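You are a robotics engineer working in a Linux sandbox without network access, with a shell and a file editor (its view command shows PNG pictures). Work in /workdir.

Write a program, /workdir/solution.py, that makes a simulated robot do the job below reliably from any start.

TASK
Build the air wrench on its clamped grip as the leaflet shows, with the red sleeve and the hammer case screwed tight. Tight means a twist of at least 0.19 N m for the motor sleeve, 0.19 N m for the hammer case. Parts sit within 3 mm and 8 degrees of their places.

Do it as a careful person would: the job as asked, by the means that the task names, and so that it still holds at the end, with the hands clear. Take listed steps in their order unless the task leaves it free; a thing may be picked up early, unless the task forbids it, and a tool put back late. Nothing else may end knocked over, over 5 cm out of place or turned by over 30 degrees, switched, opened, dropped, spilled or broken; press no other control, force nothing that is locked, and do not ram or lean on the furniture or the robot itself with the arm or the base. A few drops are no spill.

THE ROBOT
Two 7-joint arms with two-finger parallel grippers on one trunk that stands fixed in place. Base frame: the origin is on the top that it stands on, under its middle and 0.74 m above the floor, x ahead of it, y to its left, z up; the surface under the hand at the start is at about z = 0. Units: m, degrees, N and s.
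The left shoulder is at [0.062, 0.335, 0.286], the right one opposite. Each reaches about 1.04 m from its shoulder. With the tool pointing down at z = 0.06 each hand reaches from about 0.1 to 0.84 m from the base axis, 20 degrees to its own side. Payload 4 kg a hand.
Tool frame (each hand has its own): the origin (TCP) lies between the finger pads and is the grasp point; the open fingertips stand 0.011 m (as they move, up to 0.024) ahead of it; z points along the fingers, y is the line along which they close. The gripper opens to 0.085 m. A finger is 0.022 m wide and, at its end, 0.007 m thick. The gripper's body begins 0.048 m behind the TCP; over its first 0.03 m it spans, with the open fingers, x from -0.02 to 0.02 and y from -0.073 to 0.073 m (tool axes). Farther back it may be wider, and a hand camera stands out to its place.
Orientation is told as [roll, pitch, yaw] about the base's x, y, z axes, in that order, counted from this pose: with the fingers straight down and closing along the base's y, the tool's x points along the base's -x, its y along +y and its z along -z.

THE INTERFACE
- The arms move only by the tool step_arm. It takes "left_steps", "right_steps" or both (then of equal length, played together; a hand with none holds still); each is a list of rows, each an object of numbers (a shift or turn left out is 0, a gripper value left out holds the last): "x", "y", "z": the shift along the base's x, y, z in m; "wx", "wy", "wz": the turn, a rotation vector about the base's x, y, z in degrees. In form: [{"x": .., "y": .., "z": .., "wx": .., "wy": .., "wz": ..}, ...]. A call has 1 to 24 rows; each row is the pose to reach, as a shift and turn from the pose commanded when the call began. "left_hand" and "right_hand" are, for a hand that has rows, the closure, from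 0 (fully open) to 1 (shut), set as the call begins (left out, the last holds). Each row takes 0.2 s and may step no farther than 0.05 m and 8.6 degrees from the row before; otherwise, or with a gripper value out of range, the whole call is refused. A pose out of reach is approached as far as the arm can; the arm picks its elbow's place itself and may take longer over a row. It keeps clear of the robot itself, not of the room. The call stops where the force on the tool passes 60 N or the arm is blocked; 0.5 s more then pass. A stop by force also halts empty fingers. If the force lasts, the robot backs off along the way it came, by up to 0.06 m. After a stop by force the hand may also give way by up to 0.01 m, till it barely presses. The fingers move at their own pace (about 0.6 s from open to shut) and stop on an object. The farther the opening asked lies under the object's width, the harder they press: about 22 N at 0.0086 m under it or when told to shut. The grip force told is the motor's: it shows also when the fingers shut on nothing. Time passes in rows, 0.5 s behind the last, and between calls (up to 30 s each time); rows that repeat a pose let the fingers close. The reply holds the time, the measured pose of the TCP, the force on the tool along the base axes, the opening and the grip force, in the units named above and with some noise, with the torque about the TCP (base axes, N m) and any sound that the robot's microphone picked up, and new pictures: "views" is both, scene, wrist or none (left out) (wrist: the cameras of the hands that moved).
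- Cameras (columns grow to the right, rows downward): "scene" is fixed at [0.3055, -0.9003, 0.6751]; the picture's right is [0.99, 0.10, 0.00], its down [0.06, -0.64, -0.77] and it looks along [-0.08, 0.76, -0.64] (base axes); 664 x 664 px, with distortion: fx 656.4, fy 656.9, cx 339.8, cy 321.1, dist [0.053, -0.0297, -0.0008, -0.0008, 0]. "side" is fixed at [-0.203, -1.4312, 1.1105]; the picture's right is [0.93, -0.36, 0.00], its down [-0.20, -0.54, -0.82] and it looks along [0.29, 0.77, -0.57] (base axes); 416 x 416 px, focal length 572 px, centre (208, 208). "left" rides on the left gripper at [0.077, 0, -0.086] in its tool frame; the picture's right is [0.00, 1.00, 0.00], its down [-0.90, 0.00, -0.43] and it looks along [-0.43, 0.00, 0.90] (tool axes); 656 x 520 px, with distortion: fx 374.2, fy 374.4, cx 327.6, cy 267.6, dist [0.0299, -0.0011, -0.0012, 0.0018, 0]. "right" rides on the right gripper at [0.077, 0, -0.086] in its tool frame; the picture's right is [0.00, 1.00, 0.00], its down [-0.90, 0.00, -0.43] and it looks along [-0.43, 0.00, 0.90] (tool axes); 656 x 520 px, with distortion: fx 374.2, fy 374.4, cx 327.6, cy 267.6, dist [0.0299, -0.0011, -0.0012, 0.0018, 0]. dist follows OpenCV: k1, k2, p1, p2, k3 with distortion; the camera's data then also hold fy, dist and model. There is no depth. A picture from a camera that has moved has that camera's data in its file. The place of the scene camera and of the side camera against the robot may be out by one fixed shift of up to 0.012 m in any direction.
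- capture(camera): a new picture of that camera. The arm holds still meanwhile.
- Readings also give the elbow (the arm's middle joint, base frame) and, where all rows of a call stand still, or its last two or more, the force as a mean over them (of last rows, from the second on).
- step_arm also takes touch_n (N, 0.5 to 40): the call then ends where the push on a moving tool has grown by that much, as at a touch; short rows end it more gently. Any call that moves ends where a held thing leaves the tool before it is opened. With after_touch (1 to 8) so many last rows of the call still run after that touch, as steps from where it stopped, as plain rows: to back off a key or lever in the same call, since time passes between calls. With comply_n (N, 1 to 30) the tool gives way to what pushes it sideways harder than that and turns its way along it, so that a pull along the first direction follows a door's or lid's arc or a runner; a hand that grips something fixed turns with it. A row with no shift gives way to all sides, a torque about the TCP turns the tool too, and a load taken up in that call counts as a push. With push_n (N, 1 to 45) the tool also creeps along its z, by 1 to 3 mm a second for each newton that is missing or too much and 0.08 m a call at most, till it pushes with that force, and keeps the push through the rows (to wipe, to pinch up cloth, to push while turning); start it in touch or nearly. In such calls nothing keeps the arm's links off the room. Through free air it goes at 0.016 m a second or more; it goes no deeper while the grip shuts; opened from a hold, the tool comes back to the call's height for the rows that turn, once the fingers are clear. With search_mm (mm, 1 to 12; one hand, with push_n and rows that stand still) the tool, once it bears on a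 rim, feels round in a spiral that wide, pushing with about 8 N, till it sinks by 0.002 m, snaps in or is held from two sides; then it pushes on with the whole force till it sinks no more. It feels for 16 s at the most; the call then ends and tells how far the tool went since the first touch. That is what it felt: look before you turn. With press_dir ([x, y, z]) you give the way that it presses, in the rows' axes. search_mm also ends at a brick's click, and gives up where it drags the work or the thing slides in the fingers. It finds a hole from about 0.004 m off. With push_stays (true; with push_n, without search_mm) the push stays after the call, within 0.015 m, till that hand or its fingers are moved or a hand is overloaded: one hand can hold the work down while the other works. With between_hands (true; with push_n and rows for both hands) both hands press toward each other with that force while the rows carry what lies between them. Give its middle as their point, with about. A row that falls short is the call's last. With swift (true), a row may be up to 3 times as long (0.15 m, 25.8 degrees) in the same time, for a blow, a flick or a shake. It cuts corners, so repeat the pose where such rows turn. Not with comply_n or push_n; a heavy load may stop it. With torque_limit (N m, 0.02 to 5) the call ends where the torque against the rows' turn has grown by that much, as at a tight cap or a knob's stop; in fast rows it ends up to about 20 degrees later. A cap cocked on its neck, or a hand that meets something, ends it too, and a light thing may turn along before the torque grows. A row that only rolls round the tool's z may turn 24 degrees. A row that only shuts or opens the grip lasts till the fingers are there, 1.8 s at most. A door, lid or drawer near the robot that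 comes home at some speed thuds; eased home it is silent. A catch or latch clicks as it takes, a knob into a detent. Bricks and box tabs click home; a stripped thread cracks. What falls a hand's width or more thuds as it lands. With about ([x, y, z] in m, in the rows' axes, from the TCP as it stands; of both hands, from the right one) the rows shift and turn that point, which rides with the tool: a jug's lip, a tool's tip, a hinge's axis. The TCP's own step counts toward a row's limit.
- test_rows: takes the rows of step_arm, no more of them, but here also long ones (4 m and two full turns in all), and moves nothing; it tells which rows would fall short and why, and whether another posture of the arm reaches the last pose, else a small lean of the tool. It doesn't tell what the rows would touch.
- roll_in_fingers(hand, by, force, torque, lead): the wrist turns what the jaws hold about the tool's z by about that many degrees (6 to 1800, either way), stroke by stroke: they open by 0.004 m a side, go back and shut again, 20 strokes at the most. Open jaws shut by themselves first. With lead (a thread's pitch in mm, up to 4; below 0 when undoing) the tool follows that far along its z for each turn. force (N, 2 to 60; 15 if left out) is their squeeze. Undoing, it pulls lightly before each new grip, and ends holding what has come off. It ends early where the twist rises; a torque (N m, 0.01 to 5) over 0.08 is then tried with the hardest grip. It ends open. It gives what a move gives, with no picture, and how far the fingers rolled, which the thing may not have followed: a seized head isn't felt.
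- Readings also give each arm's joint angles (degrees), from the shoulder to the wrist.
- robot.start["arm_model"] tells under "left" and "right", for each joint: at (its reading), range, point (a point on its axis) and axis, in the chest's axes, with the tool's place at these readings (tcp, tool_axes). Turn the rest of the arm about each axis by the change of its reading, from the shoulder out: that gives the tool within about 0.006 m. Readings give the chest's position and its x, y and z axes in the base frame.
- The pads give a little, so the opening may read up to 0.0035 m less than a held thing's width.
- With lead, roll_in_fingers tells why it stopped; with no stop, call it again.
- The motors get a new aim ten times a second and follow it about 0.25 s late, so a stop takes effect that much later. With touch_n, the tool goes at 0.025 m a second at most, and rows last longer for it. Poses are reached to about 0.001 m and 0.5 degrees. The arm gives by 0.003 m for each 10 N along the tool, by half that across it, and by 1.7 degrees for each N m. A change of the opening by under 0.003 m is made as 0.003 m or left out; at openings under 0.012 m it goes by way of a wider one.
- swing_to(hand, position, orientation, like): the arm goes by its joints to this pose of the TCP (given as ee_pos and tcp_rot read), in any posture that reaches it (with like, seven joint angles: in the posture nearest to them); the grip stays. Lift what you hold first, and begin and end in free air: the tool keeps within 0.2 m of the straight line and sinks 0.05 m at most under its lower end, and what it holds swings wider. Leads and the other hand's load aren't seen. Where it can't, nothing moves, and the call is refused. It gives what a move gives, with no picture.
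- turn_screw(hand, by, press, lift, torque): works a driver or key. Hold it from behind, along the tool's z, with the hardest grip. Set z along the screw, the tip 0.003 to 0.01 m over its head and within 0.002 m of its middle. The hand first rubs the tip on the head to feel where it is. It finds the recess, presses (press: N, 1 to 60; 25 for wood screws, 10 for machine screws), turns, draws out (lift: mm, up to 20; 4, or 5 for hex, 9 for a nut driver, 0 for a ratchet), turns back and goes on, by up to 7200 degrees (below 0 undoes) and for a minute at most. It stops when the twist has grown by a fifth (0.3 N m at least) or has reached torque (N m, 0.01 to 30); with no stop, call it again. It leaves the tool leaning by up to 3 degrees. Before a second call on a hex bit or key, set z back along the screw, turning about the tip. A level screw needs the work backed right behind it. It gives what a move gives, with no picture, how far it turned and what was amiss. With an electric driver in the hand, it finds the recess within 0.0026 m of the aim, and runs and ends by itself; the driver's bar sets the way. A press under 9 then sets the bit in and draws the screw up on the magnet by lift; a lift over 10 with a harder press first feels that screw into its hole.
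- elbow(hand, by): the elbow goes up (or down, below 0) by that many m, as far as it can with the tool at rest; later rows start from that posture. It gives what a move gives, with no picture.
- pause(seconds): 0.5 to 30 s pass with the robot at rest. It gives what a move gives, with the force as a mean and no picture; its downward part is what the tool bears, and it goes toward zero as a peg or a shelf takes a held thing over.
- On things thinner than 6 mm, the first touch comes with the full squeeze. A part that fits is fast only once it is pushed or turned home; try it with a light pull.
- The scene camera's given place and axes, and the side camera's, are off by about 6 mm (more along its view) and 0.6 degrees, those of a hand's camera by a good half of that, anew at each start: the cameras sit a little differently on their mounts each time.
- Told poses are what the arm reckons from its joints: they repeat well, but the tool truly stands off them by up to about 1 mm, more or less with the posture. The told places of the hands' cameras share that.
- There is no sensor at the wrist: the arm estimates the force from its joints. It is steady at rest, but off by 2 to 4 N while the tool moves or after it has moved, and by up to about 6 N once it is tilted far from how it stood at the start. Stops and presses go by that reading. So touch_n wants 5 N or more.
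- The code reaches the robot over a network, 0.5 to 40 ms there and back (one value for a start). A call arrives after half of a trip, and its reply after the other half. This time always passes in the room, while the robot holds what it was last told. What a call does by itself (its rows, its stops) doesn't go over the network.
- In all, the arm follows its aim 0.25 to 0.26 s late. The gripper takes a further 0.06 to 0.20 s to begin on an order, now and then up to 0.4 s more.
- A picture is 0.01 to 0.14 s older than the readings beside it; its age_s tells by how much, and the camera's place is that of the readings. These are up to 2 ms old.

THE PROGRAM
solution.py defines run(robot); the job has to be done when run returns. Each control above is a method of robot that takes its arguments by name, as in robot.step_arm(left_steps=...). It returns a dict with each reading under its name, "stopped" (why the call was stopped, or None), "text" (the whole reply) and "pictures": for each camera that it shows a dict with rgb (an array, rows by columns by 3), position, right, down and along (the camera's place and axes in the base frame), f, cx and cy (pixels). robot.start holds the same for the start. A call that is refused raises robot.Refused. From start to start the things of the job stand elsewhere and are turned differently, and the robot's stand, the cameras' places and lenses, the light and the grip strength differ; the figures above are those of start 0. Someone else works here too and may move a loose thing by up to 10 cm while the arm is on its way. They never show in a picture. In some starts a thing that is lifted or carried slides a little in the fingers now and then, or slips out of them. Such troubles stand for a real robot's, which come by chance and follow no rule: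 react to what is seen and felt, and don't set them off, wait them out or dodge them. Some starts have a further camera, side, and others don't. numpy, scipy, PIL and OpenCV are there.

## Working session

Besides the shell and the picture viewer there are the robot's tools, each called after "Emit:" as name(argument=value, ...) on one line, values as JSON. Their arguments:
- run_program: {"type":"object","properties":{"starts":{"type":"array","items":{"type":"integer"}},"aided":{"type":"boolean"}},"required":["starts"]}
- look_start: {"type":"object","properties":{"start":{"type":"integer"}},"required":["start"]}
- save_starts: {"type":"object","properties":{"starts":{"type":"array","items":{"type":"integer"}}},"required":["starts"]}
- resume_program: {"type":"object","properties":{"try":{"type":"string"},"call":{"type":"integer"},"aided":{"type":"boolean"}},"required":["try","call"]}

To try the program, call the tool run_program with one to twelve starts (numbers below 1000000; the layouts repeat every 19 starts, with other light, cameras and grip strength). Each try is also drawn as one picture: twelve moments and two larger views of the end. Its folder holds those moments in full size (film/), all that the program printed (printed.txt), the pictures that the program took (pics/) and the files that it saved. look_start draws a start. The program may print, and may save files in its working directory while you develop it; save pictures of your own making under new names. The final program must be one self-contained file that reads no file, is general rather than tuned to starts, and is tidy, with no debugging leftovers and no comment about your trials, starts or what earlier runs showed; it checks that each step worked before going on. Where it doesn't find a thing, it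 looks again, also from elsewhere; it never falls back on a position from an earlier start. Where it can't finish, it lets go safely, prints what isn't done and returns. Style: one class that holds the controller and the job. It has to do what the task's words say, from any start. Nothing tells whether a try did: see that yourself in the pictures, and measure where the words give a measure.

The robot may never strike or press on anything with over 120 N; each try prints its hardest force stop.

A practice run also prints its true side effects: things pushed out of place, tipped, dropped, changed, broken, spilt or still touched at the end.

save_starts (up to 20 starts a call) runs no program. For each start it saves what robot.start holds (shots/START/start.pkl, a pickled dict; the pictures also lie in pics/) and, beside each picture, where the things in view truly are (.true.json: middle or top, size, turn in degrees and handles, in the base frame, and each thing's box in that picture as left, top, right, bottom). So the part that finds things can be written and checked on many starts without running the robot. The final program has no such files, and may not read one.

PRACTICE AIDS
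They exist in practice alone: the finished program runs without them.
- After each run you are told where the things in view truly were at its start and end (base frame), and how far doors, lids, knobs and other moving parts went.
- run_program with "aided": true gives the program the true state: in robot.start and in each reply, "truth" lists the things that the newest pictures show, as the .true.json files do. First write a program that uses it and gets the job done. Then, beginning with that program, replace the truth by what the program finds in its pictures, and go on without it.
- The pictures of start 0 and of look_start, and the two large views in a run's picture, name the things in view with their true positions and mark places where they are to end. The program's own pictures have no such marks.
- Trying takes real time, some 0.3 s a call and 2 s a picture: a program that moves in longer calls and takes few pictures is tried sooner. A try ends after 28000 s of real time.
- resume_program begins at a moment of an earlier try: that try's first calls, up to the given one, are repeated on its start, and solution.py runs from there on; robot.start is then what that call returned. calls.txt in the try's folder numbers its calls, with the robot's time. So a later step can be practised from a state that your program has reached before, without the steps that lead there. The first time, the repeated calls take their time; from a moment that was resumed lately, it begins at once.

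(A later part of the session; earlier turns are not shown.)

```bash
cd /workdir; cat src/20_class.py
```

```text
class Builder:
    """The controller and the job. InterruptedError ends one attempt, RuntimeError the whole job."""

    def __init__(self, robot):
        self.robot, self.state = robot, robot.start
        self.arm = {hand: self.read_arm(hand) for hand in HANDS}
        self.aim = {hand: self.pose(hand) for hand in HANDS}
        self.told = {hand: inv(self.pose(hand)) @ self.told_camera(robot.start["pictures"][hand]) for hand in HANDS}
        self.mount = dict(self.told)
        self.dazzled = None
        self.bench = -0.0006
        self.room = np.zeros(MAP_SHAPE, np.float32)
        self.wood = np.zeros(MAP_SHAPE, np.uint8)
        self.clips = np.zeros((0, 3))
        self.grip = {}
        self.parts = []
        self.steps = leaflet()
        self.held = None
        self.rest = {"left": self.station(0.4, 0.26), "right": self.station(0.4, -0.52)}
        self.parked = set()
        self.trail = None
        self.traces = {}
        self.combed = []
        self.phantoms = []
        self.dragged = 0

    def log(self, *words):  #D
        def show(w):  #D
            if isinstance(w, np.ndarray): return "[" + " ".join("%.1f" % x for x in w.ravel()) + "]"  #D
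            return "%.2f" % w if isinstance(w, float) else str(w)  #D
        with open("log.txt", "a") as f: print("%.0f" % self.state["time"], *map(show, words), file=f)  #D
  #D
    # ------------------------------------------------------------ the arms

    def pose(self, hand):
        R = Rotation.from_euler("xyz", self.state[hand + "_tcp_rot"], degrees=True).as_matrix()
        return frame(self.state[hand + "_ee_pos"], R @ DOWN)

    def width(self, hand):
        return self.state[hand + "_gripper_width"]

    def joints(self, hand):
        return np.array([self.state[hand + "_joint angles"]])

    def read_arm(self, hand):
        model = self.state["arm_model"][hand]
        arm = record(at=np.array(model["at"]), range=np.array(model["range"]), axes=unit(np.array(model["axis"])),
                     points=np.vstack([model["point"], model["tcp"]]) + self.state["chest position"],
                     tool=np.array(model["tool_axes"]).T)
        points, axes, tool = (value[0] for value in self.chain(arm, np.zeros((1, 7))))
        arm.signs, arm.upright = np.round(axes.sum(1)), tool[:3, :3]
        arm.shoulder, arm.lengths = np.r_[points[0, :2], points[1, 2]], np.diff(points[1::2, 2])
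        return arm

    @staticmethod
    def chain(arm, joints):
        """The joints' places and axes and the tool's pose, for rows of joint angles."""
        R, points, axes = np.tile(np.eye(3), (len(joints), 1, 1)), [np.tile(arm.points[0], (len(joints), 1))], []
        for j, axis in enumerate(arm.axes):
            axes.append(R @ axis)
            R = R @ turn(axis, joints[:, j] - arm.at[j])
            points.append(points[-1] + R @ (arm.points[j + 1] - arm.points[j]))
        return np.stack(points, 1), np.stack(axes, 1), frame(points[-1], R @ arm.tool)

    def postures(self, hand, tools):
        """Joint angles with the elbow up for these tool poses, and the degrees left to the nearest limit."""
        arm = self.arm[hand]
        upper, fore, wrist = arm.lengths
        reach = tools[:, :3, 3] - wrist * tools[:, :3, 2] - arm.shoulder
        length = norm(reach, axis=1)
        bend = np.arccos(np.clip((length ** 2 - upper ** 2 - fore ** 2) / (2 * upper * fore), -1, 1))
        lean = np.arccos(reach[:, 2] / length) - np.arctan2(fore * np.sin(bend), upper + fore * np.cos(bend))
        heading, lean, bend = np.degrees([np.arctan2(reach[:, 1], reach[:, 0]), lean, bend])
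        M = np.swapaxes(turn(Z, heading) @ turn(Y, lean + bend), 1, 2) @ tools[:, :3, :3] @ arm.upright.T
        hand_joints = np.degrees(np.c_[np.arctan2(M[:, 1, 2], M[:, 0, 2]), np.arccos(np.clip(M[:, 2, 2], -1, 1)),
                                       np.arctan2(M[:, 2, 1], -M[:, 2, 0])])
        flipped = abs(hand_joints[:, 0]) > 110
        hand_joints[flipped] = hand_joints[flipped] * [1, -1, 1] + [180, 0, 180]
        joints = wrap(np.c_[heading, lean, 0 * lean, bend, hand_joints] * arm.signs)
        spare = np.minimum(joints - arm.range[:, 0], arm.range[:, 1] - joints) * [1, 1, 1, 2, 1, 1, 0.6]
        return joints, np.minimum(spare.min(1), bend - 20)

    def links(self, hand, joints):
        """Points along the arm from above the shoulder to the palm, for rows of joint angles."""
        points = self.chain(self.arm[hand], joints)[0]
        return np.stack([points[:, j] + share * (points[:, j + 2] - points[:, j])
                         for j, shares in ((1, (0.4, 0.55, 0.7, 0.85)), (3, (0, 0.2, 0.4, 0.6, 0.8)),
                                           (5, (0, 0.2, 0.4, 0.6, 0.8))) for share in shares], 1)

    def distance_to(self, hand, points):
        """How far points are from the middle line of an arm as it stands."""
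        arm = np.vstack([self.links(hand, self.joints(hand))[0], self.pose(hand)[:3, 3]])
        return norm(points[..., None, :] - arm, axis=-1).min(-1)

    # --------------------------------------------------------------- moving

    @staticmethod
    def between(A, B, stride):
        shift, twist = B[:3, 3] - A[:3, 3], rotvec(B[:3, :3] @ A[:3, :3].T)
        count = max(1, math.ceil(norm(shift) / stride), math.ceil(norm(twist) / 8))
        return [twisted(A, np.r_[shift, twist] * (k + 1) / count) for k in range(count)]

    def rows(self, hand, poses):
        A = self.aim[hand]
        return [dict(zip(("x", "y", "z", "wx", "wy", "wz"),
                         map(float, np.r_[T[:3, 3] - A[:3, 3], rotvec(T[:3, :3] @ A[:3, :3].T)]))) for T in poses]

    def move(self, hand, goal, stride=0.04, opening=None, **options):
        """Goes straight to a pose, by so much a row; whether a touch ended it early."""
        poses = self.between(self.aim[hand], goal, stride)
        if opening is not None:
            options[hand + "_hand"] = float(np.clip(1 - opening / 0.085, 0, 1))
        for first in range(0, len(poses), 24):
            start, part = self.aim[hand], poses[first:first + 24]
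            self.state = self.robot.step_arm(**{hand + "_steps": self.rows(hand, part)}, **options)
            if self.state["stopped"] and "on the row's line" in self.state["text"]:
                way = part[-1][:3, 3] - start[:3, 3]
                share = (self.pose(hand)[:3, 3] - start[:3, 3]) @ way / (way @ way + 1e-12)
                self.aim[hand] = shifted(part[-1], (np.clip(share, 0, 1) - 1) * way)
                self.check_hold()
                return True
            self.check_arrival(hand, part[-1])
        return False

    def check_arrival(self, hand, goal):
        """Ends the attempt if the arm fell short. One that springs back from a push may stand a little off."""
        stopped, here = self.state["stopped"], self.pose(hand)
        off = norm(here[:3, 3] - goal[:3, 3])
        leeway = 0.008 if "out of reach" in self.state["text"] else 0.016
        short = off > leeway or norm(rotvec(here[:3, :3] @ goal[:3, :3].T)) > 3
        self.aim[hand] = here if stopped or short or off > 0.006 else goal
        if off > 0.004 and not (stopped or short): self.log("  OFF", (here[:3, 3] - goal[:3, 3]) / MM, np.array(self.state[hand + "_ft_force"]))  #D
        self.parked.discard(hand)
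        if stopped or short: self.log("STOP", hand, (stopped or "")[:90], (here[:3, 3] - goal[:3, 3]) / MM, here[:3, 3] / MM, "" if stopped else self.state["text"][-400:])  #D
        self.check_hold()
        if stopped or short:
            raise InterruptedError(f"the {hand} arm was held up")

    def check_hold(self):
        """Gives the held part up as lost when the fingers no longer stand as wide as it is."""
        held = self.held
        if held and not -min(0.005, 0.7 * held.hold.width) < self.width(held.hand) - held.hold.width < 0.0025:
            self.held, self.trail = None, apply(self.pose(held.hand) @ held.T, Z * held.sort.height / 2)
            self.log("LOST", held.sort.name, self.width(held.hand) / MM, self.trail / MM)  #D
            raise InterruptedError(f"the {held.sort.name} is not in the fingers")

    def nudge(self, hand, by, **options):
        return self.move(hand, shifted(self.aim[hand], by), **options)

    def trim(self, hand, goal, within):
        """Corrects the aim till the tool reads this near to the goal across the vertical."""
        for _ in range(3):
            miss = (goal[:3, 3] - self.pose(hand)[:3, 3]) * [1, 1, 0]
            self.log("    trim", miss[:2] / MM, rotvec(goal[:3, :3] @ self.pose(hand)[:3, :3].T))  #D
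            if norm(miss) < within:
                break
            self.nudge(hand, miss)

    def swing(self, hand, goal, joints=None, splits=3):
        """Goes to a pose by the joints; a swing that is refused is made in halves."""
        joints = self.postures(hand, goal[None])[0] if joints is None else joints
        orientation = Rotation.from_matrix(goal[:3, :3] @ DOWN).as_euler("xyz", degrees=True)
        before, t0 = self.joints(hand), self.state["time"]  #D
        try:
            self.state = self.robot.swing_to(hand=hand, position=goal[:3, 3].tolist(),
                                             orientation=orientation.tolist(), like=joints[0].tolist())
        except self.robot.Refused:
            self.log("REFUSED", self.joints(hand), joints)  #D
            if not splits:
                raise
            middle = (self.joints(hand) + joints) / 2
            self.swing(hand, self.chain(self.arm[hand], middle)[2][0], middle, splits - 1)
            self.swing(hand, goal, joints, splits - 1)
        else:
            self.log("    swing", hand, abs(self.joints(hand) - before).max(), self.state["time"] - t0, self.joints(hand), abs(self.joints(hand) - joints).max())  #D
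            self.check_arrival(hand, goal)

    def route(self, hand, goal):
        """By how much both ends of a swing are best raised, and whether it then clears all that is known."""
        start, idle = self.aim[hand], other_than(hand)
        points = [finger_skin(self.width(hand), self.width(hand))[::3], HAND_SKIN[::2]]
        if self.held and self.held.hand == hand:
            points.append(apply(self.held.T, self.held.sort.skin[::9]))
        heights = self.heights()
        tall = heights * (heights > 0.31)
        ceiling = np.maximum(grown(heights - tall, 0.02).clip(0.04, None) + 0.02, grown(tall, 0.004))
        drift = self.joints(hand) - self.postures(hand, start[None])[0]
        options = []
        for lifts in sorted(product((0, 0.03, 0.06, 0.1, 0.15, 0.21, 0.28), repeat=2), key=sum):
            joints, spare = self.postures(hand, shifted(np.array([start, goal]), np.outer(lifts, Z)))
            path = np.linspace(joints[0] + drift[0], joints[1], 40)
            swept = apply(self.chain(self.arm[hand], path)[2], np.vstack(points))
            fouls = (swept[..., 2] < ceiling[cells_of(swept)]).sum() + 1e6 * (spare[np.array(lifts) > 0] < 5).sum()
            if idle not in self.parked:
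                fouls += 6 * (self.distance_to(idle, swept[::2, ::3]) < 0.1).sum()
            if not fouls:
                return *lifts, True
            options.append((fouls + 100 * sum(lifts), lifts))
        return *min(options)[1], False

    def hop(self, hand, goal):
        """Goes up as far as needed, and swings to above a pose."""
        for again in (False, True):
            first, last, clear = self.route(hand, goal)
            if not first or again and not clear:
                break
            self.nudge(hand, Z * first, stride=0.025)
        if not clear: self.log("  UNCLEAR", hand, self.aim[hand][:3, 3] / MM, goal[:3, 3] / MM, last)  #D
        self.swing(hand, shifted(goal, Z * last))

    def cross(self, hand, goal, opening=None):
        """Goes up, across and down to a pose; by way of the open bench where the direct way isn't clear."""
        if not self.route(hand, goal)[2]:
            self.log("  DETOUR")  #D
            idle_near = other_than(hand) not in self.parked
            y = 0.45 * (self.arm[hand].shoulder[1] + goal[1, 3]) / 2
            self.hop(hand, self.rest[hand] if idle_near else self.station(0.42, y, 0.38))
        self.hop(hand, goal)
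        if self.aim[hand][2, 3] > goal[2, 3] + 0.002 or opening:
            self.move(hand, goal, 0.025, opening)

    def travel(self, hand, goal, opening=None):
        self.park(other_than(hand))
        self.cross(hand, goal, opening)

    @staticmethod
    def station(x, y, z=0.4, pitch=0):
        """The tool's pose that puts its camera at this place."""
        return frame([x, y, z], turn(Y, pitch) @ turn(Z, 180) @ DOWN) @ frame([-0.077, 0, 0.086])

    def park(self, hand):
        if hand not in self.parked:
            self.cross(hand, self.rest[hand])
            self.parked.add(hand)

    def look(self, hand):
        reply = self.robot.capture(camera=hand)
        self.state = {**self.state, **reply}
        idle = other_than(hand)
        arm = self.links(idle, self.joints(idle))[0]
        view = self.make_view(reply["pictures"][hand], hand, self.pose(hand), self.width(hand),
                              np.vstack([STAND, np.c_[arm, np.full(len(arm), 0.06)]]))
        for hull in finger_hulls(self.width(idle))[1:] * (idle not in self.parked):
            self.blank(view, view.clear, apply(self.pose(idle), hull))
        self.save(view)  #D
        return view

    def save(self, view):  #D
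        import pickle  #D
        self.shots = getattr(self, "shots", 0) + 1  #D
        self.log("    look", self.shots)  #D
        keep = {k: getattr(view, k) for k in ("hand", "tool", "width", "focal", "centre", "dist")}  #D
        with open("views.pkl", "ab") as f:  #D
            pickle.dump(dict(keep, n=self.shots, truth=self.state.get('truth'), mount=dict(self.mount), grip=dict(self.grip), bench=self.bench,  #D
                             held=self.held and (self.held.sort.name, self.held.T, self.pose(self.held.hand), self.held.hand),  #D
                             parts=[(p.sort.name, '', p.T) for p in self.parts], room=self.shots == 17 and (self.room, self.wood),  #D
                             stack=[(s.sort.name, s.seat) for s in self.steps if s.done],  #D
                             jpg=cv2.imencode(".jpg", view.soft, [1, 97, cv2.IMWRITE_JPEG_SAMPLING_FACTOR, cv2.IMWRITE_JPEG_SAMPLING_FACTOR_444])[1]), f)  #D
  #D
```

```bash
cd /workdir; sed -n 1,420p src/50_job.py
```

```text
    # ------------------------------------------------------- getting to know

    def survey(self):
        """Pictures of the whole bench, by one hand after the other."""
        views = []
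        for hand in sorted(HANDS, key=lambda hand: abs(self.aim[hand][1, 3])):
            self.park(hand)
        for hand, columns in (("left", (0.26, 0.03)), ("right", (-0.66, -0.42, -0.2))):
            for x, y, pitch in [(0.51, y, -20) for y in columns] + [(0.34, y, 0) for y in columns[::-1]]:
                self.travel(hand, self.station(x, y, pitch=pitch), 0.085 if self.width(hand) < 0.08 else None)
                views.append(self.look(hand))
            self.find_pads(hand, views[-4:])
        return views

    def calibrate(self, hand, grip):
        """Looks at the grip from three rolls of the hand, to fit both its place and the camera's mount."""
        outward = bearing_of(grip[:3, 3] - self.arm[hand].shoulder) + 180
        views = []
        for roll in (-110, 0, 110):
            self.travel(hand, frame(grip[:3, 3] + [0, 0, 0.14], turn(Z, outward + roll) @ DOWN))
            views.append(self.look(hand))
        grip, residual = self.fit_mount(hand, views, grip)
        self.log("calibrated", hand, grip[:3, 3] / MM, rotvec(grip[:3, :3]), residual)  #D
        if residual > 0.48:
            raise InterruptedError(f"the {hand} camera can't make out the grip")
        self.grip[hand] = frame(grip[:3, 3]) @ spin(bearing_of(grip[:3, 0]))

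    def stand_in(self, views):
        """Where one camera is too bright to tell colours, views of its side of the bench by the other."""
        glare = {hand: np.mean([view.soft.max(2) > 250 for view in views if view.hand == hand]) for hand in HANDS}
        worse = max(HANDS, key=glare.get)
        self.dazzled = worse if glare[worse] > 0.22 + glare[other_than(worse)] else None
        self.log("glare", glare["left"], glare["right"])  #D
        sides = {"left": (0.05, 0.28), "right": (-0.18, -0.38), None: ()}
        return [view for y in sides[self.dazzled] for view in self.look_around(np.array([0.31, y, 0]))]

    def reluctance(self, hand):
        """The cost of calling on a hand that is at rest or sees badly."""
        return 0.3 * (hand in self.parked) + 3 * (hand == self.dazzled)

    def take_stock(self, views):
        self.parts = []
        self.map_room(views)
        self.room[self.room < 0.03] = 0
        self.find_parts(views, around(self.grip["left"][:3, 3], 0.62))
        self.map_room(views)
        places = [y for y in (0.5, 0.44, 0.38, 0.32) if (self.room * around([0.3, y], 0.17)).max() < 0.95]
        self.rest["left"] = self.station(0.4, max(places, default=0.26))
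        self.parked.discard("left")
        self.log("stock", [sort.name for sort in self.wanted()])  #D

    def get_ready(self):
        views = self.survey()
        grip = self.find_grip(views)
        if grip is None:
            raise InterruptedError("the grip is not to be seen")
        self.grip = {hand: grip for hand in HANDS}
        self.take_stock(views)
        for hand in ("right", "left"):
            self.calibrate(hand, grip)
        self.take_stock(views + self.stand_in(views))
        return True

    def viewpoints(self, spot, leans, distance):
        """Tool poses that point at a spot from all sides, their cost, and the obstacles that it is judged by.

        None of them reaches out to the left of what the survey shows.
        """
        yaws, leans = np.array(list(product(range(0, 360, 15), leans))).T
        tools = frame(spot, turn(Z, yaws) @ turn(Y, leans) @ DOWN) @ frame(-Z * distance)
        obstacles = self.obstacles(self.heights() + 0.02)
        cost = self.crowding(tools, finger_skin(0.085, 0.085), obstacles)
        return tools, np.where(apply(tools, HAND_SKIN)[..., 1].max(1) < 0.57, cost, np.inf), obstacles

    def views_from(self, tools, cost, obstacles):
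        """Yields up to three views, from the easiest of these tool poses that lie well apart."""
        costs = {hand: self.strain(hand, tools, cost, obstacles) + 2 * self.reluctance(hand) for hand in HANDS}
        hand = min(HANDS, key=lambda hand: np.sort(costs[hand])[:32].clip(None, 12).sum())
        cost, eyes, taken = costs[hand], (tools @ self.mount[hand])[:, :3, 3], 0
        while taken < 3 and np.isfinite(cost.min()):
            best = cost.argmin()
            cost[norm(eyes - eyes[best], axis=1) < 0.09] = np.inf
            with suppress(self.robot.Refused):
                self.travel(hand, tools[best], 0.085 if self.width(hand) < 0.08 else None)
                taken += 1
                yield self.look(hand)

    def look_around(self, spot):
        """Views of a spot from two or three sides."""
        return list(self.views_from(*self.viewpoints(spot, (0, 15, 30, -15), 0.2 - min(0.08, spot[2]))))

    def tell_ends(self, part):
        """Looks into the sleeve's mouth to see which way round it is: the lower end has the wider chamfer."""
        if part.sort is not SLEEVE or part.sure:
            return
        ends, tools, costs = (part.T, end_for_end(SLEEVE, part.T)), [], []
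        for T in ends:
            spot = apply(T, Z * SLEEVE.height)
            poses, cost, obstacles = self.viewpoints(spot, range(-30, 31, 10), 0.06)
            facing = unit((poses @ self.mount["left"])[:, :3, 3] - spot) @ T[:3, 2]
            tools.append(poses)
            costs.append(np.where((facing > 0.64) & (cost < 6), cost + 8 * (1 - facing), np.inf))
        for view in self.views_from(np.vstack(tools), np.concatenate(costs), obstacles):
            near, far = ends if (self.camera(view)[:3, 3] - middle_of(part)) @ part.T[:3, 2] > 0 else ends[::-1]
            T = self.settle(loose_part(SLEEVE, near), [view], 0.008, self.turns_for(part, 12))[0]
            upper, lower = (self.fit(end, T, [view], [0.002] * 3 + [2] * 3, (3, 2, 1.5, 1.5, 1, 1))[1]
                            for end in (UPPER_MOUTH, LOWER_MOUTH))
            self.log("  ENDS", upper, lower, (T[:3, 3] - near[:3, 3]) / MM, T[2, 2], view.hand)  #D
            if max(upper, lower) > 0.6 and abs(upper - lower) > 0.06:
                part.T, part.sure = near if upper > lower else far, True
                return

    def seek(self, needed):
        """Looks for what is missing where it was last, and for a needed sort on all of the bench.

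        Spots that were combed in vain since the last part was gripped come late, and so do those at the next job.
        """
        if self.trail is not None:
            self.traces.update({sort.name: self.trail for sort in self.wanted()})
        start = self.traces.get(needed.name, self.grip["left"][:3, 3]) if self.trail is None else self.trail
        spots = np.mgrid[0.14:0.7:0.17, -0.77:0.43:0.17, :1].reshape(3, -1).T
        spots = sorted(spots[self.room[cells_of(spots)] < 0.2],
                       key=lambda spot: (self.combed.count(tuple(spot)), spot[1] < -0.7, norm(spot - start)))
        for spot in [start * [1, 1, 0]] + spots:
            self.log("SEEK", [sort.name for sort in self.wanted()], np.array(spot) / MM)  #D
            self.limit()  #D
            views = self.look_around(spot)
            if views:
                self.verify(views, spot)
                self.find_parts(views, around(spot, 0.19), tumbled=True)
            if any(part.sort is needed for part in self.parts):
                break
            self.combed.append(tuple(spot))
        self.trail = None

    def verify(self, views, spot):
        """Strikes off the parts near a spot that these views show not to be where they were."""
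        for part in [part for part in self.parts if norm(middle_of(part) - spot) < 0.15]:
            middle = middle_of(part)
            others = [(p.sort, p.T) for p in self.parts if p is not part] + self.stack("left")
            showing = [view for view in self.views_of(views, middle) if self.in_sight(view, middle[None], others)[0]]
            if len(showing) > 1 and self.settle(part, showing, 0.002, self.turns_for(part, 4))[1] < 0.15:
                self.log("  GONE", part.sort.name, middle / MM)  #D
                self.parts.remove(part)

    def strike_off(self, part, reason):
        """Gives up a part's known place, so that it is looked for anew."""
        self.parts = [other for other in self.parts if other is not part]
        self.phantoms.append(part)
        self.trail = middle_of(part)
        raise InterruptedError(f"the {part.sort.name} {reason}")

    # -------------------------------------------------------------- picking

    def refresh(self, hand, part):
        """Measures a part again from close by, more widely if it isn't quite there; how far it has rolled.

        Of a part that was struck off and then found here again, a faint likeness will do.
        """
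        views, score, before = [self.look(hand)], 0.0, part.T
        faint = 0.11 if self.phantoms_at(part) else 0.19
        for span, within, gain, least in ((0.004, 10, 0, faint), (0.016, 25, 0.08, 0.27), (0.003, 90, 0.015, 0.19)):
            if score < 0.36 or within == 90 and upright(part) and part.sort.period:
                turns = self.turns_for(part, within if upright(part) else within % 90)
                T, merit = self.settle(part, views, span, turns)
                self.log("  seen" if within == 10 else "  wider", part.sort.name, merit, (T[:3, 3] - before[:3, 3]) / MM, rotvec(T[:3, :3] @ before[:3, :3].T))  #D
                if merit > max(score + gain, least):
                    part.T, score = T, merit
        if not score:
            self.strike_off(part, "is not where it was")
        return 0 if upright(part) else rotvec(before[:3, :3].T @ part.T[:3, :3])[2]

    def approach(self, part, pick):
        """Brings the open jaws round a part, as it is seen from close by; the tool's pose for the grasp."""
        hand, planned = pick.hand, part.T @ pick.offset
        out = self.way_out(planned)
        tips = apply(planned, finger_skin(pick.opening, pick.hold.width))
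        above = (points_of(part) @ out).max() - (tips @ out).min() + 0.004
        grazes = tips[:, 2].min() < points_of(part)[:, 2].min() + 0.0015
        part.failures.append((hand, planned[:3, :3]))
        self.travel(hand, shifted(planned, out * above + Z * 0.022), pick.opening)
        roll = self.refresh(hand, part)
        tool = part.T @ spin(-roll) @ pick.offset
        twist = max(norm(rotvec(tool[:3, :3] @ planned[:3, :3].T)), 0 if pick.target else abs(roll))
        if norm((tool - planned)[:3, 3]) > 0.007 or twist > 14:
            part.failures.pop()
            raise InterruptedError(f"the {part.sort.name} has moved")
        self.move(hand, shifted(tool, out * above), 0.01)
        self.trim(hand, shifted(tool, out * above), 0.0006)
        touched = self.nudge(hand, -out * (above - 0.003 * grazes), stride=0.005, touch_n=10)
        if grazes and not touched and self.nudge(hand, -out * 0.006, stride=0.001, touch_n=7):
            self.nudge(hand, out * 0.0005)
        self.log("  at", (self.pose(hand)[:3, 3] - tool[:3, 3]) / MM, grazes, touched)  #D
        if (self.pose(hand)[:3, 3] - tool[:3, 3]) @ out > 0.003:
            self.trail = middle_of(part)
            raise InterruptedError(f"the fingers met something at the {part.sort.name}")
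        return tool

    def take(self, part, pick):
        """Grips a part and lifts it. A lying vane may turn out to be held by its faces, not its edges, or so round."""
        hand, sort, grip = pick.hand, part.sort, pick.hold
        tool = self.approach(part, pick)
        T = inv(tool) @ part.T @ pick.offset @ pick.T
        self.nudge(hand, 0, opening=0)
        if pick.target:
            pick.target.T = pick.target.T @ inv(pick.T) @ T
            if sort is VANE and grip in sort.holds[:2] and (self.width(hand) < 0.007) != (grip.width < 0.007):
                grip, T, pick.target.T = sort.holds[grip is sort.holds[0]], T @ spin(90), pick.target.T @ spin(90)
        slack = inv(self.pose(hand)) @ tool
        T = frame(slack[:3, 3] * [1, 0, 1], turn(Y, rotvec(slack[:3, :3])[1])) @ T
        self.log("  shut", self.width(hand) / MM, slack[:3, 3] / MM, np.array(self.state[hand + "_ft_force"]))  #D
        if not -min(0.003, 0.7 * grip.width) < self.width(hand) - grip.width < 0.0025:
            self.strike_off(part, "is not between the fingers")
        self.parts.remove(part)
        self.combed = []
        self.held = record(hand=hand, sort=sort, T=T, hold=grip, sure=part.sure, pivot=apply(T, grip.centre))
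        if self.nudge(hand, Z * 0.03, stride=0.005, touch_n=20):
            self.nudge(hand, Z * (tool[2, 3] - self.aim[hand][2, 3]))
            self.let_go()
            self.strike_off(part, "doesn't come up")
        self.drill()  #D

    def limit(self):  #D
        if self.state["time"] > 4500: raise RuntimeError("dev time limit")  #D
  #D
    def drill(self):  #D
        import os, random  #D
        start, held = int(("0" + os.getcwd().split("_start")[-1]) if "_start" in os.getcwd() else 0), self.held  #D
        k = sum(s.done for s in self.steps); rng = random.Random(start * 100 + k); self.drilled = getattr(self, "drilled", set())  #D
        if 1000 <= start < 2000 and k not in self.drilled and rng.random() < 0.45:  #D
            self.drilled.add(k); hand = held.hand; self.held = None  #D
            self.nudge(hand, Z * rng.uniform(0.0, 0.07) + Z * 0.03 * (held.sort is VANE), stride=0.02)  #D
            a = rng.uniform(0, 6.28); by = np.array([math.cos(a), math.sin(a), 0.8]) * rng.uniform(0.005, 0.04)  #D
            self.log("DRILL", held.sort.name)  #D
            self.nudge(hand, by, stride=0.012, opening=max(0.013, held.hold.width + 0.006)); self.nudge(hand, 0, opening=0)  #D
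            self.held = held; self.check_hold()  #D

    def let_go(self):
        held, self.held = self.held, None
        self.nudge(held.hand, 0, opening=max(0.013, held.hold.width + 0.008))

    def measure_held(self, views):
        """Finds out whether the part has slid or pivoted in the fingers; how well the pictures bear that out.

        The first view is the holding hand's own, which alone tells only the larger changes, and none of a slim part.
        """
        held, sort, alone = self.held, self.held.sort, len(views) == 1
        if alone and sort.radius < 0.0085:
            return 1.0
        tool = views[0].tool
        T, jaws, pivot = tool @ held.T, tool[:3, 1], apply(tool, held.pivot)
        along = T[:3, 2] if abs(T[:3, 2] @ jaws) < 0.5 else tool[:3, 2]
        along = unit(along - jaws * (along @ jaws))
        axes, roll = np.c_[np.cross(jaws, along), jaws, along], 2 * bool(sort.period)
        best = self.score(sort, self.fit(sort, T, views, [0.0004, 0.0002, 0.0004, 0.1, 0.7, roll], axes=axes)[0], views)
        least, spread = best + (0.05 if alone else -0.02), [0.0005 if alone else 0.0015, 0.0002, 0.0015, 0.1, 3, roll]
        first = best  #D
        near = product(np.outer((0, 2, 4, 7), unit(jaws * jaws[2] - Z)), (0, -5, 5, -10, 10, -16, 16))
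        far = product(np.outer(range(-12, 13, 4), along), range(-36, 37, 6))
        for trials in (near, far):
            for slide, degrees in trials:
                trial = shifted(turned(T, turn(jaws, degrees), pivot), slide * MM)
                trial = self.fit(sort, trial, views, spread, (3, 2, 1.5), axes)[0]
                score = self.score(sort, trial, views)
                merit = score - abs(degrees) * (0.002 if alone else 0.0005)
                if merit > least:
                    best, least, held.T = score, merit, inv(tool) @ trial
            if best > (0.17 if alone else 0.27):
                break
        self.log("  held", first, len(views))  #D
        if not np.allclose(tool @ held.T, T): self.log("  SLID", best, axes.T @ (apply(tool @ held.T @ inv(T), pivot) - pivot) / MM, axes.T @ rotvec((tool @ held.T)[:3, :3] @ T[:3, :3].T))  #D
        return best

    def set_down(self, target):
        """Lowers the held part till it rests on the bench, and lets it go."""
        hand = self.held.hand
        self.travel(hand, shifted(target.T @ inv(self.held.T), Z * 0.035))
        self.measure_held([self.look(hand)])
        tool = target.T @ inv(self.held.T)
        self.move(hand, shifted(tool, Z * 0.025), 0.01)
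        if not self.nudge(hand, -Z * 0.018, stride=0.005, touch_n=9):
            self.nudge(hand, -Z * 0.018, stride=0.0015, touch_n=7)
        self.log("  down", self.state["stopped"] is not None, (self.pose(hand)[:3, 3] - tool[:3, 3]) / MM, np.array(self.state[hand + "_ft_force"]))  #D
        self.let_go()
        self.parts.append(target)
        self.nudge(hand, Z * (points_of(target)[:, 2].max() + 0.005), stride=0.012)

    def put_away(self):
        """Sets what the hand holds down on the open bench."""
        held, obstacles = self.held, self.obstacles(self.heights(), self.bench)
        for way in self.stations(held.sort) + held.sort.leanings:
            for target in self.free_places(held, held.sort, way, obstacles)[:1]:
                self.set_down(target)
                return
        raise RuntimeError(f"there is no place for the {held.sort.name}")

    def rake(self, part):
        """Draws a low part that no grasp reaches out into the open; whether there was a way to."""
        low = np.ptp(points_of(part)[:, 2]) < 0.02 and middle_of(part)[2] < 0.03
        shut_in = not self.picks(part, self.scene_for(part).bench, part.sort.holds, np.zeros_like)
        shut_in = shut_in or self.force_rake(part)  #D
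        stroke = low and shut_in and self.raking(part)
        if not stroke:
            return False
        hand = stroke.hand
        self.log("RAKE", part.sort.name, middle_of(part) / MM, hand, stroke.cost, stroke.way / MM, stroke.tool[:3, 3] / MM, stroke.tool[:3, 2])  #D
        self.nudge(hand, 0, opening=0)
        self.travel(hand, shifted(stroke.tool, Z * 0.03))
        self.look(hand)  #D
        self.nudge(hand, -Z * 0.036, stride=0.002, touch_n=7)
        self.log("  on", (self.pose(hand)[:3, 3] - stroke.tool[:3, 3]) / MM, np.array(self.state[hand + "_ft_force"]))  #D
        rows = self.rows(hand, self.between(self.aim[hand], shifted(self.aim[hand], stroke.way), 0.004))
        self.state = self.robot.step_arm(**{hand + "_steps": rows}, push_n=8, press_dir=[0, 0, -1])
        self.aim[hand] = self.pose(hand)
        self.log("  drawn", (self.pose(hand)[:3, 3] - stroke.tool[:3, 3]) / MM, np.array(self.state[hand + "_ft_force"]), self.state["stopped"])  #D
        self.nudge(hand, Z * 0.03, stride=0.005)
        return True

    def force_rake(self, part):  #D
        import os  #D
        return "_start12" in os.getcwd() and not upright(part) and not part.laid_out and np.ptp(points_of(part)[:, 2]) < 0.02 and sum(s.done for s in self.steps) not in self.__dict__.setdefault("raked", set())  #D
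  #D
    def choose(self, step):
        """The part to take next and how: one for this step, or else one that is in its way."""
        if self.trail is not None or not any(part.sort is step.sort for part in self.parts):
            self.seek(step.sort)
        parts = [part for part in self.parts if part.sort is step.sort]
        if not parts:
            doubted, self.phantoms = any(phantom.sort is step.sort for phantom in self.phantoms), []
            raise (InterruptedError if doubted else RuntimeError)(f"the {step.sort.name} is nowhere to be seen")
        for part in parts:  #D
            if self.force_rake(part) and self.rake(part): self.raked.add(sum(s.done for s in self.steps)); self.strike_off(part, "was raked")  #D
        self.tell_ends(parts[0])
        options = [(part, pick) for part in parts for pick in [self.best_plan(part, step)] if pick]
        if options:
            return min(options, key=lambda option: option[0].doubt + option[1].cost)
        if self.phantoms_at(parts[0]) and not self.rake(parts[0]):
            places = np.array([middle_of(parts[0]), self.grip["left"][:3, 3]])[:, :2]
            nearness = [(norm(middle_of(part)[:2] - places, axis=1).min() - part.sort.radius, part)
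                        for part in self.parts if part not in parts and not part.laid_out]
            for distance, part in sorted(nearness, key=lambda pair: pair[0])[:4]:
                pick = distance < 0.12 and self.clearing(part)
                if pick:
                    return part, pick
        self.strike_off(parts[0], "can't be reached")

    def make_room(self):
        """Moves off a part that the growing work would shut in; whether there is none left."""
        grip = self.grip["left"]
        for part in self.parts:
            if norm((middle_of(part) - grip[:3, 3])[:2]) < 0.1 + part.sort.radius and not part.laid_out:
                last = max(k for k, step in enumerate(self.steps) if step.sort is part.sort)
                work = [(GRIP, grip)] + [(step.sort, grip @ step.seat) for step in self.steps[:last]]
                obstacles = self.obstacles(self.heights(part, work), self.bench)
                picks = self.picks(part, obstacles, part.sort.holds[:1], np.zeros_like)
                if not picks or picks[0].cost > 3:
                    self.tell_ends(part)
                    pick = self.clearing(part)
                    if pick:
                        self.carry_out(part, pick, None)
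                        return False
        return True

    # ------------------------------------------------------------- building

    def level(self):
        """How high the held part stands in the grip's frame."""
        return (inv(self.grip[self.held.hand]) @ self.pose(self.held.hand) @ self.held.T)[2, 3]

    def sight(self, view, step):
        """Measures the part that the next one goes into; how far it stands from where it was taken to be."""
        host, hand = step.host, self.held.hand
        body, T = (host.sort, self.grip[hand] @ host.seat) if host else (GRIP, self.grip[hand])
        screens = self.stack(hand, host)[not host:] + [(self.held.sort, self.pose(hand) @ self.held.T)]
        turns = step.rides and view.hand == hand
        spread = [0.001, 0.001, 0, 0, 0, 3 * turns] if view.hand == hand else [0.002, 0.002, 0.002, 0, 0, 0]
        found, match = self.fit(body, T, [view], spread, (4, 3, 2, 1.5, 1.5), screens=screens)
        self.log("  sight", match, (found[:3, 3] - T[:3, 3]) / MM, rotvec(found[:3, :3] @ T[:3, :3].T))  #D
        if match < 0.25:
            return np.zeros(3)
        for other in self.steps * turns:
            if other is host or other.rides and other.host is host:
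                other.seat = spin(rotvec(found[:3, :3] @ T[:3, :3].T)[2]) @ other.seat
        return found[:3, 3] - T[:3, 3]

    def watch(self, step, offset):
        """The other hand's view of the held part from the side, if it can get one, in the holding hand's terms."""
        holder, hand = self.held.hand, other_than(self.held.hand)
        tool = self.pose(holder)
        spot = apply(tool @ self.held.T, Z * self.held.sort.height / 3)
        tools, cost, obstacles = self.viewpoints(spot, (-55, -45, -35, 45, 55), 0.16)
        squint = 1 - abs(unit((tools @ self.mount[hand])[:, :3, 3] - spot) @ tool[:3, 1])
        apart = self.distance_to(holder, apply(tools, HAND_SKIN[::2])).min(1) > 0.104
        cost = self.strain(hand, tools, np.where(apart & (squint < 0.55), cost + 14 * squint, np.inf), obstacles, tool)
        self.log("  watch", cost.min(), squint[cost.argmin()])  #D
        if not np.isfinite(cost.min()):
            return []
        self.cross(hand, tools[cost.argmin()], 0.085 if self.width(hand) < 0.08 else None)
        view = self.look(hand)
        self.park(hand)
        view.tool = self.grip[holder] @ inv(self.grip[hand]) @ view.tool
        view.tool = shifted(view.tool, offset - self.sight(view, step))
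        return [view]

    def line_up(self, step, doubtful):
        """Brings the held part over its place and measures both, in doubt from the side too; the seat's pose."""
        held, hand = self.held, self.held.hand
        obstacles = self.obstacles(self.heights(None, self.stack("left")[:1]) * self.off_axis())
        for _ in range(3):
            cost, symmetry = self.best_seat(held, step, obstacles)
            if not np.isfinite(cost):
                break
            before, seat = held.T, self.grip[hand] @ step.seat @ symmetry
            self.travel(hand, shifted(seat, Z * (step.entry + 0.025 - step.seat[2, 3])) @ inv(held.T))
            views = [self.look(hand)]
            offset = self.sight(views[0], step)
            if doubtful or self.measure_held(views) < 0.17:
                held.T = before
                if self.measure_held(views + self.watch(step, offset)) < 0.1:
                    break
```

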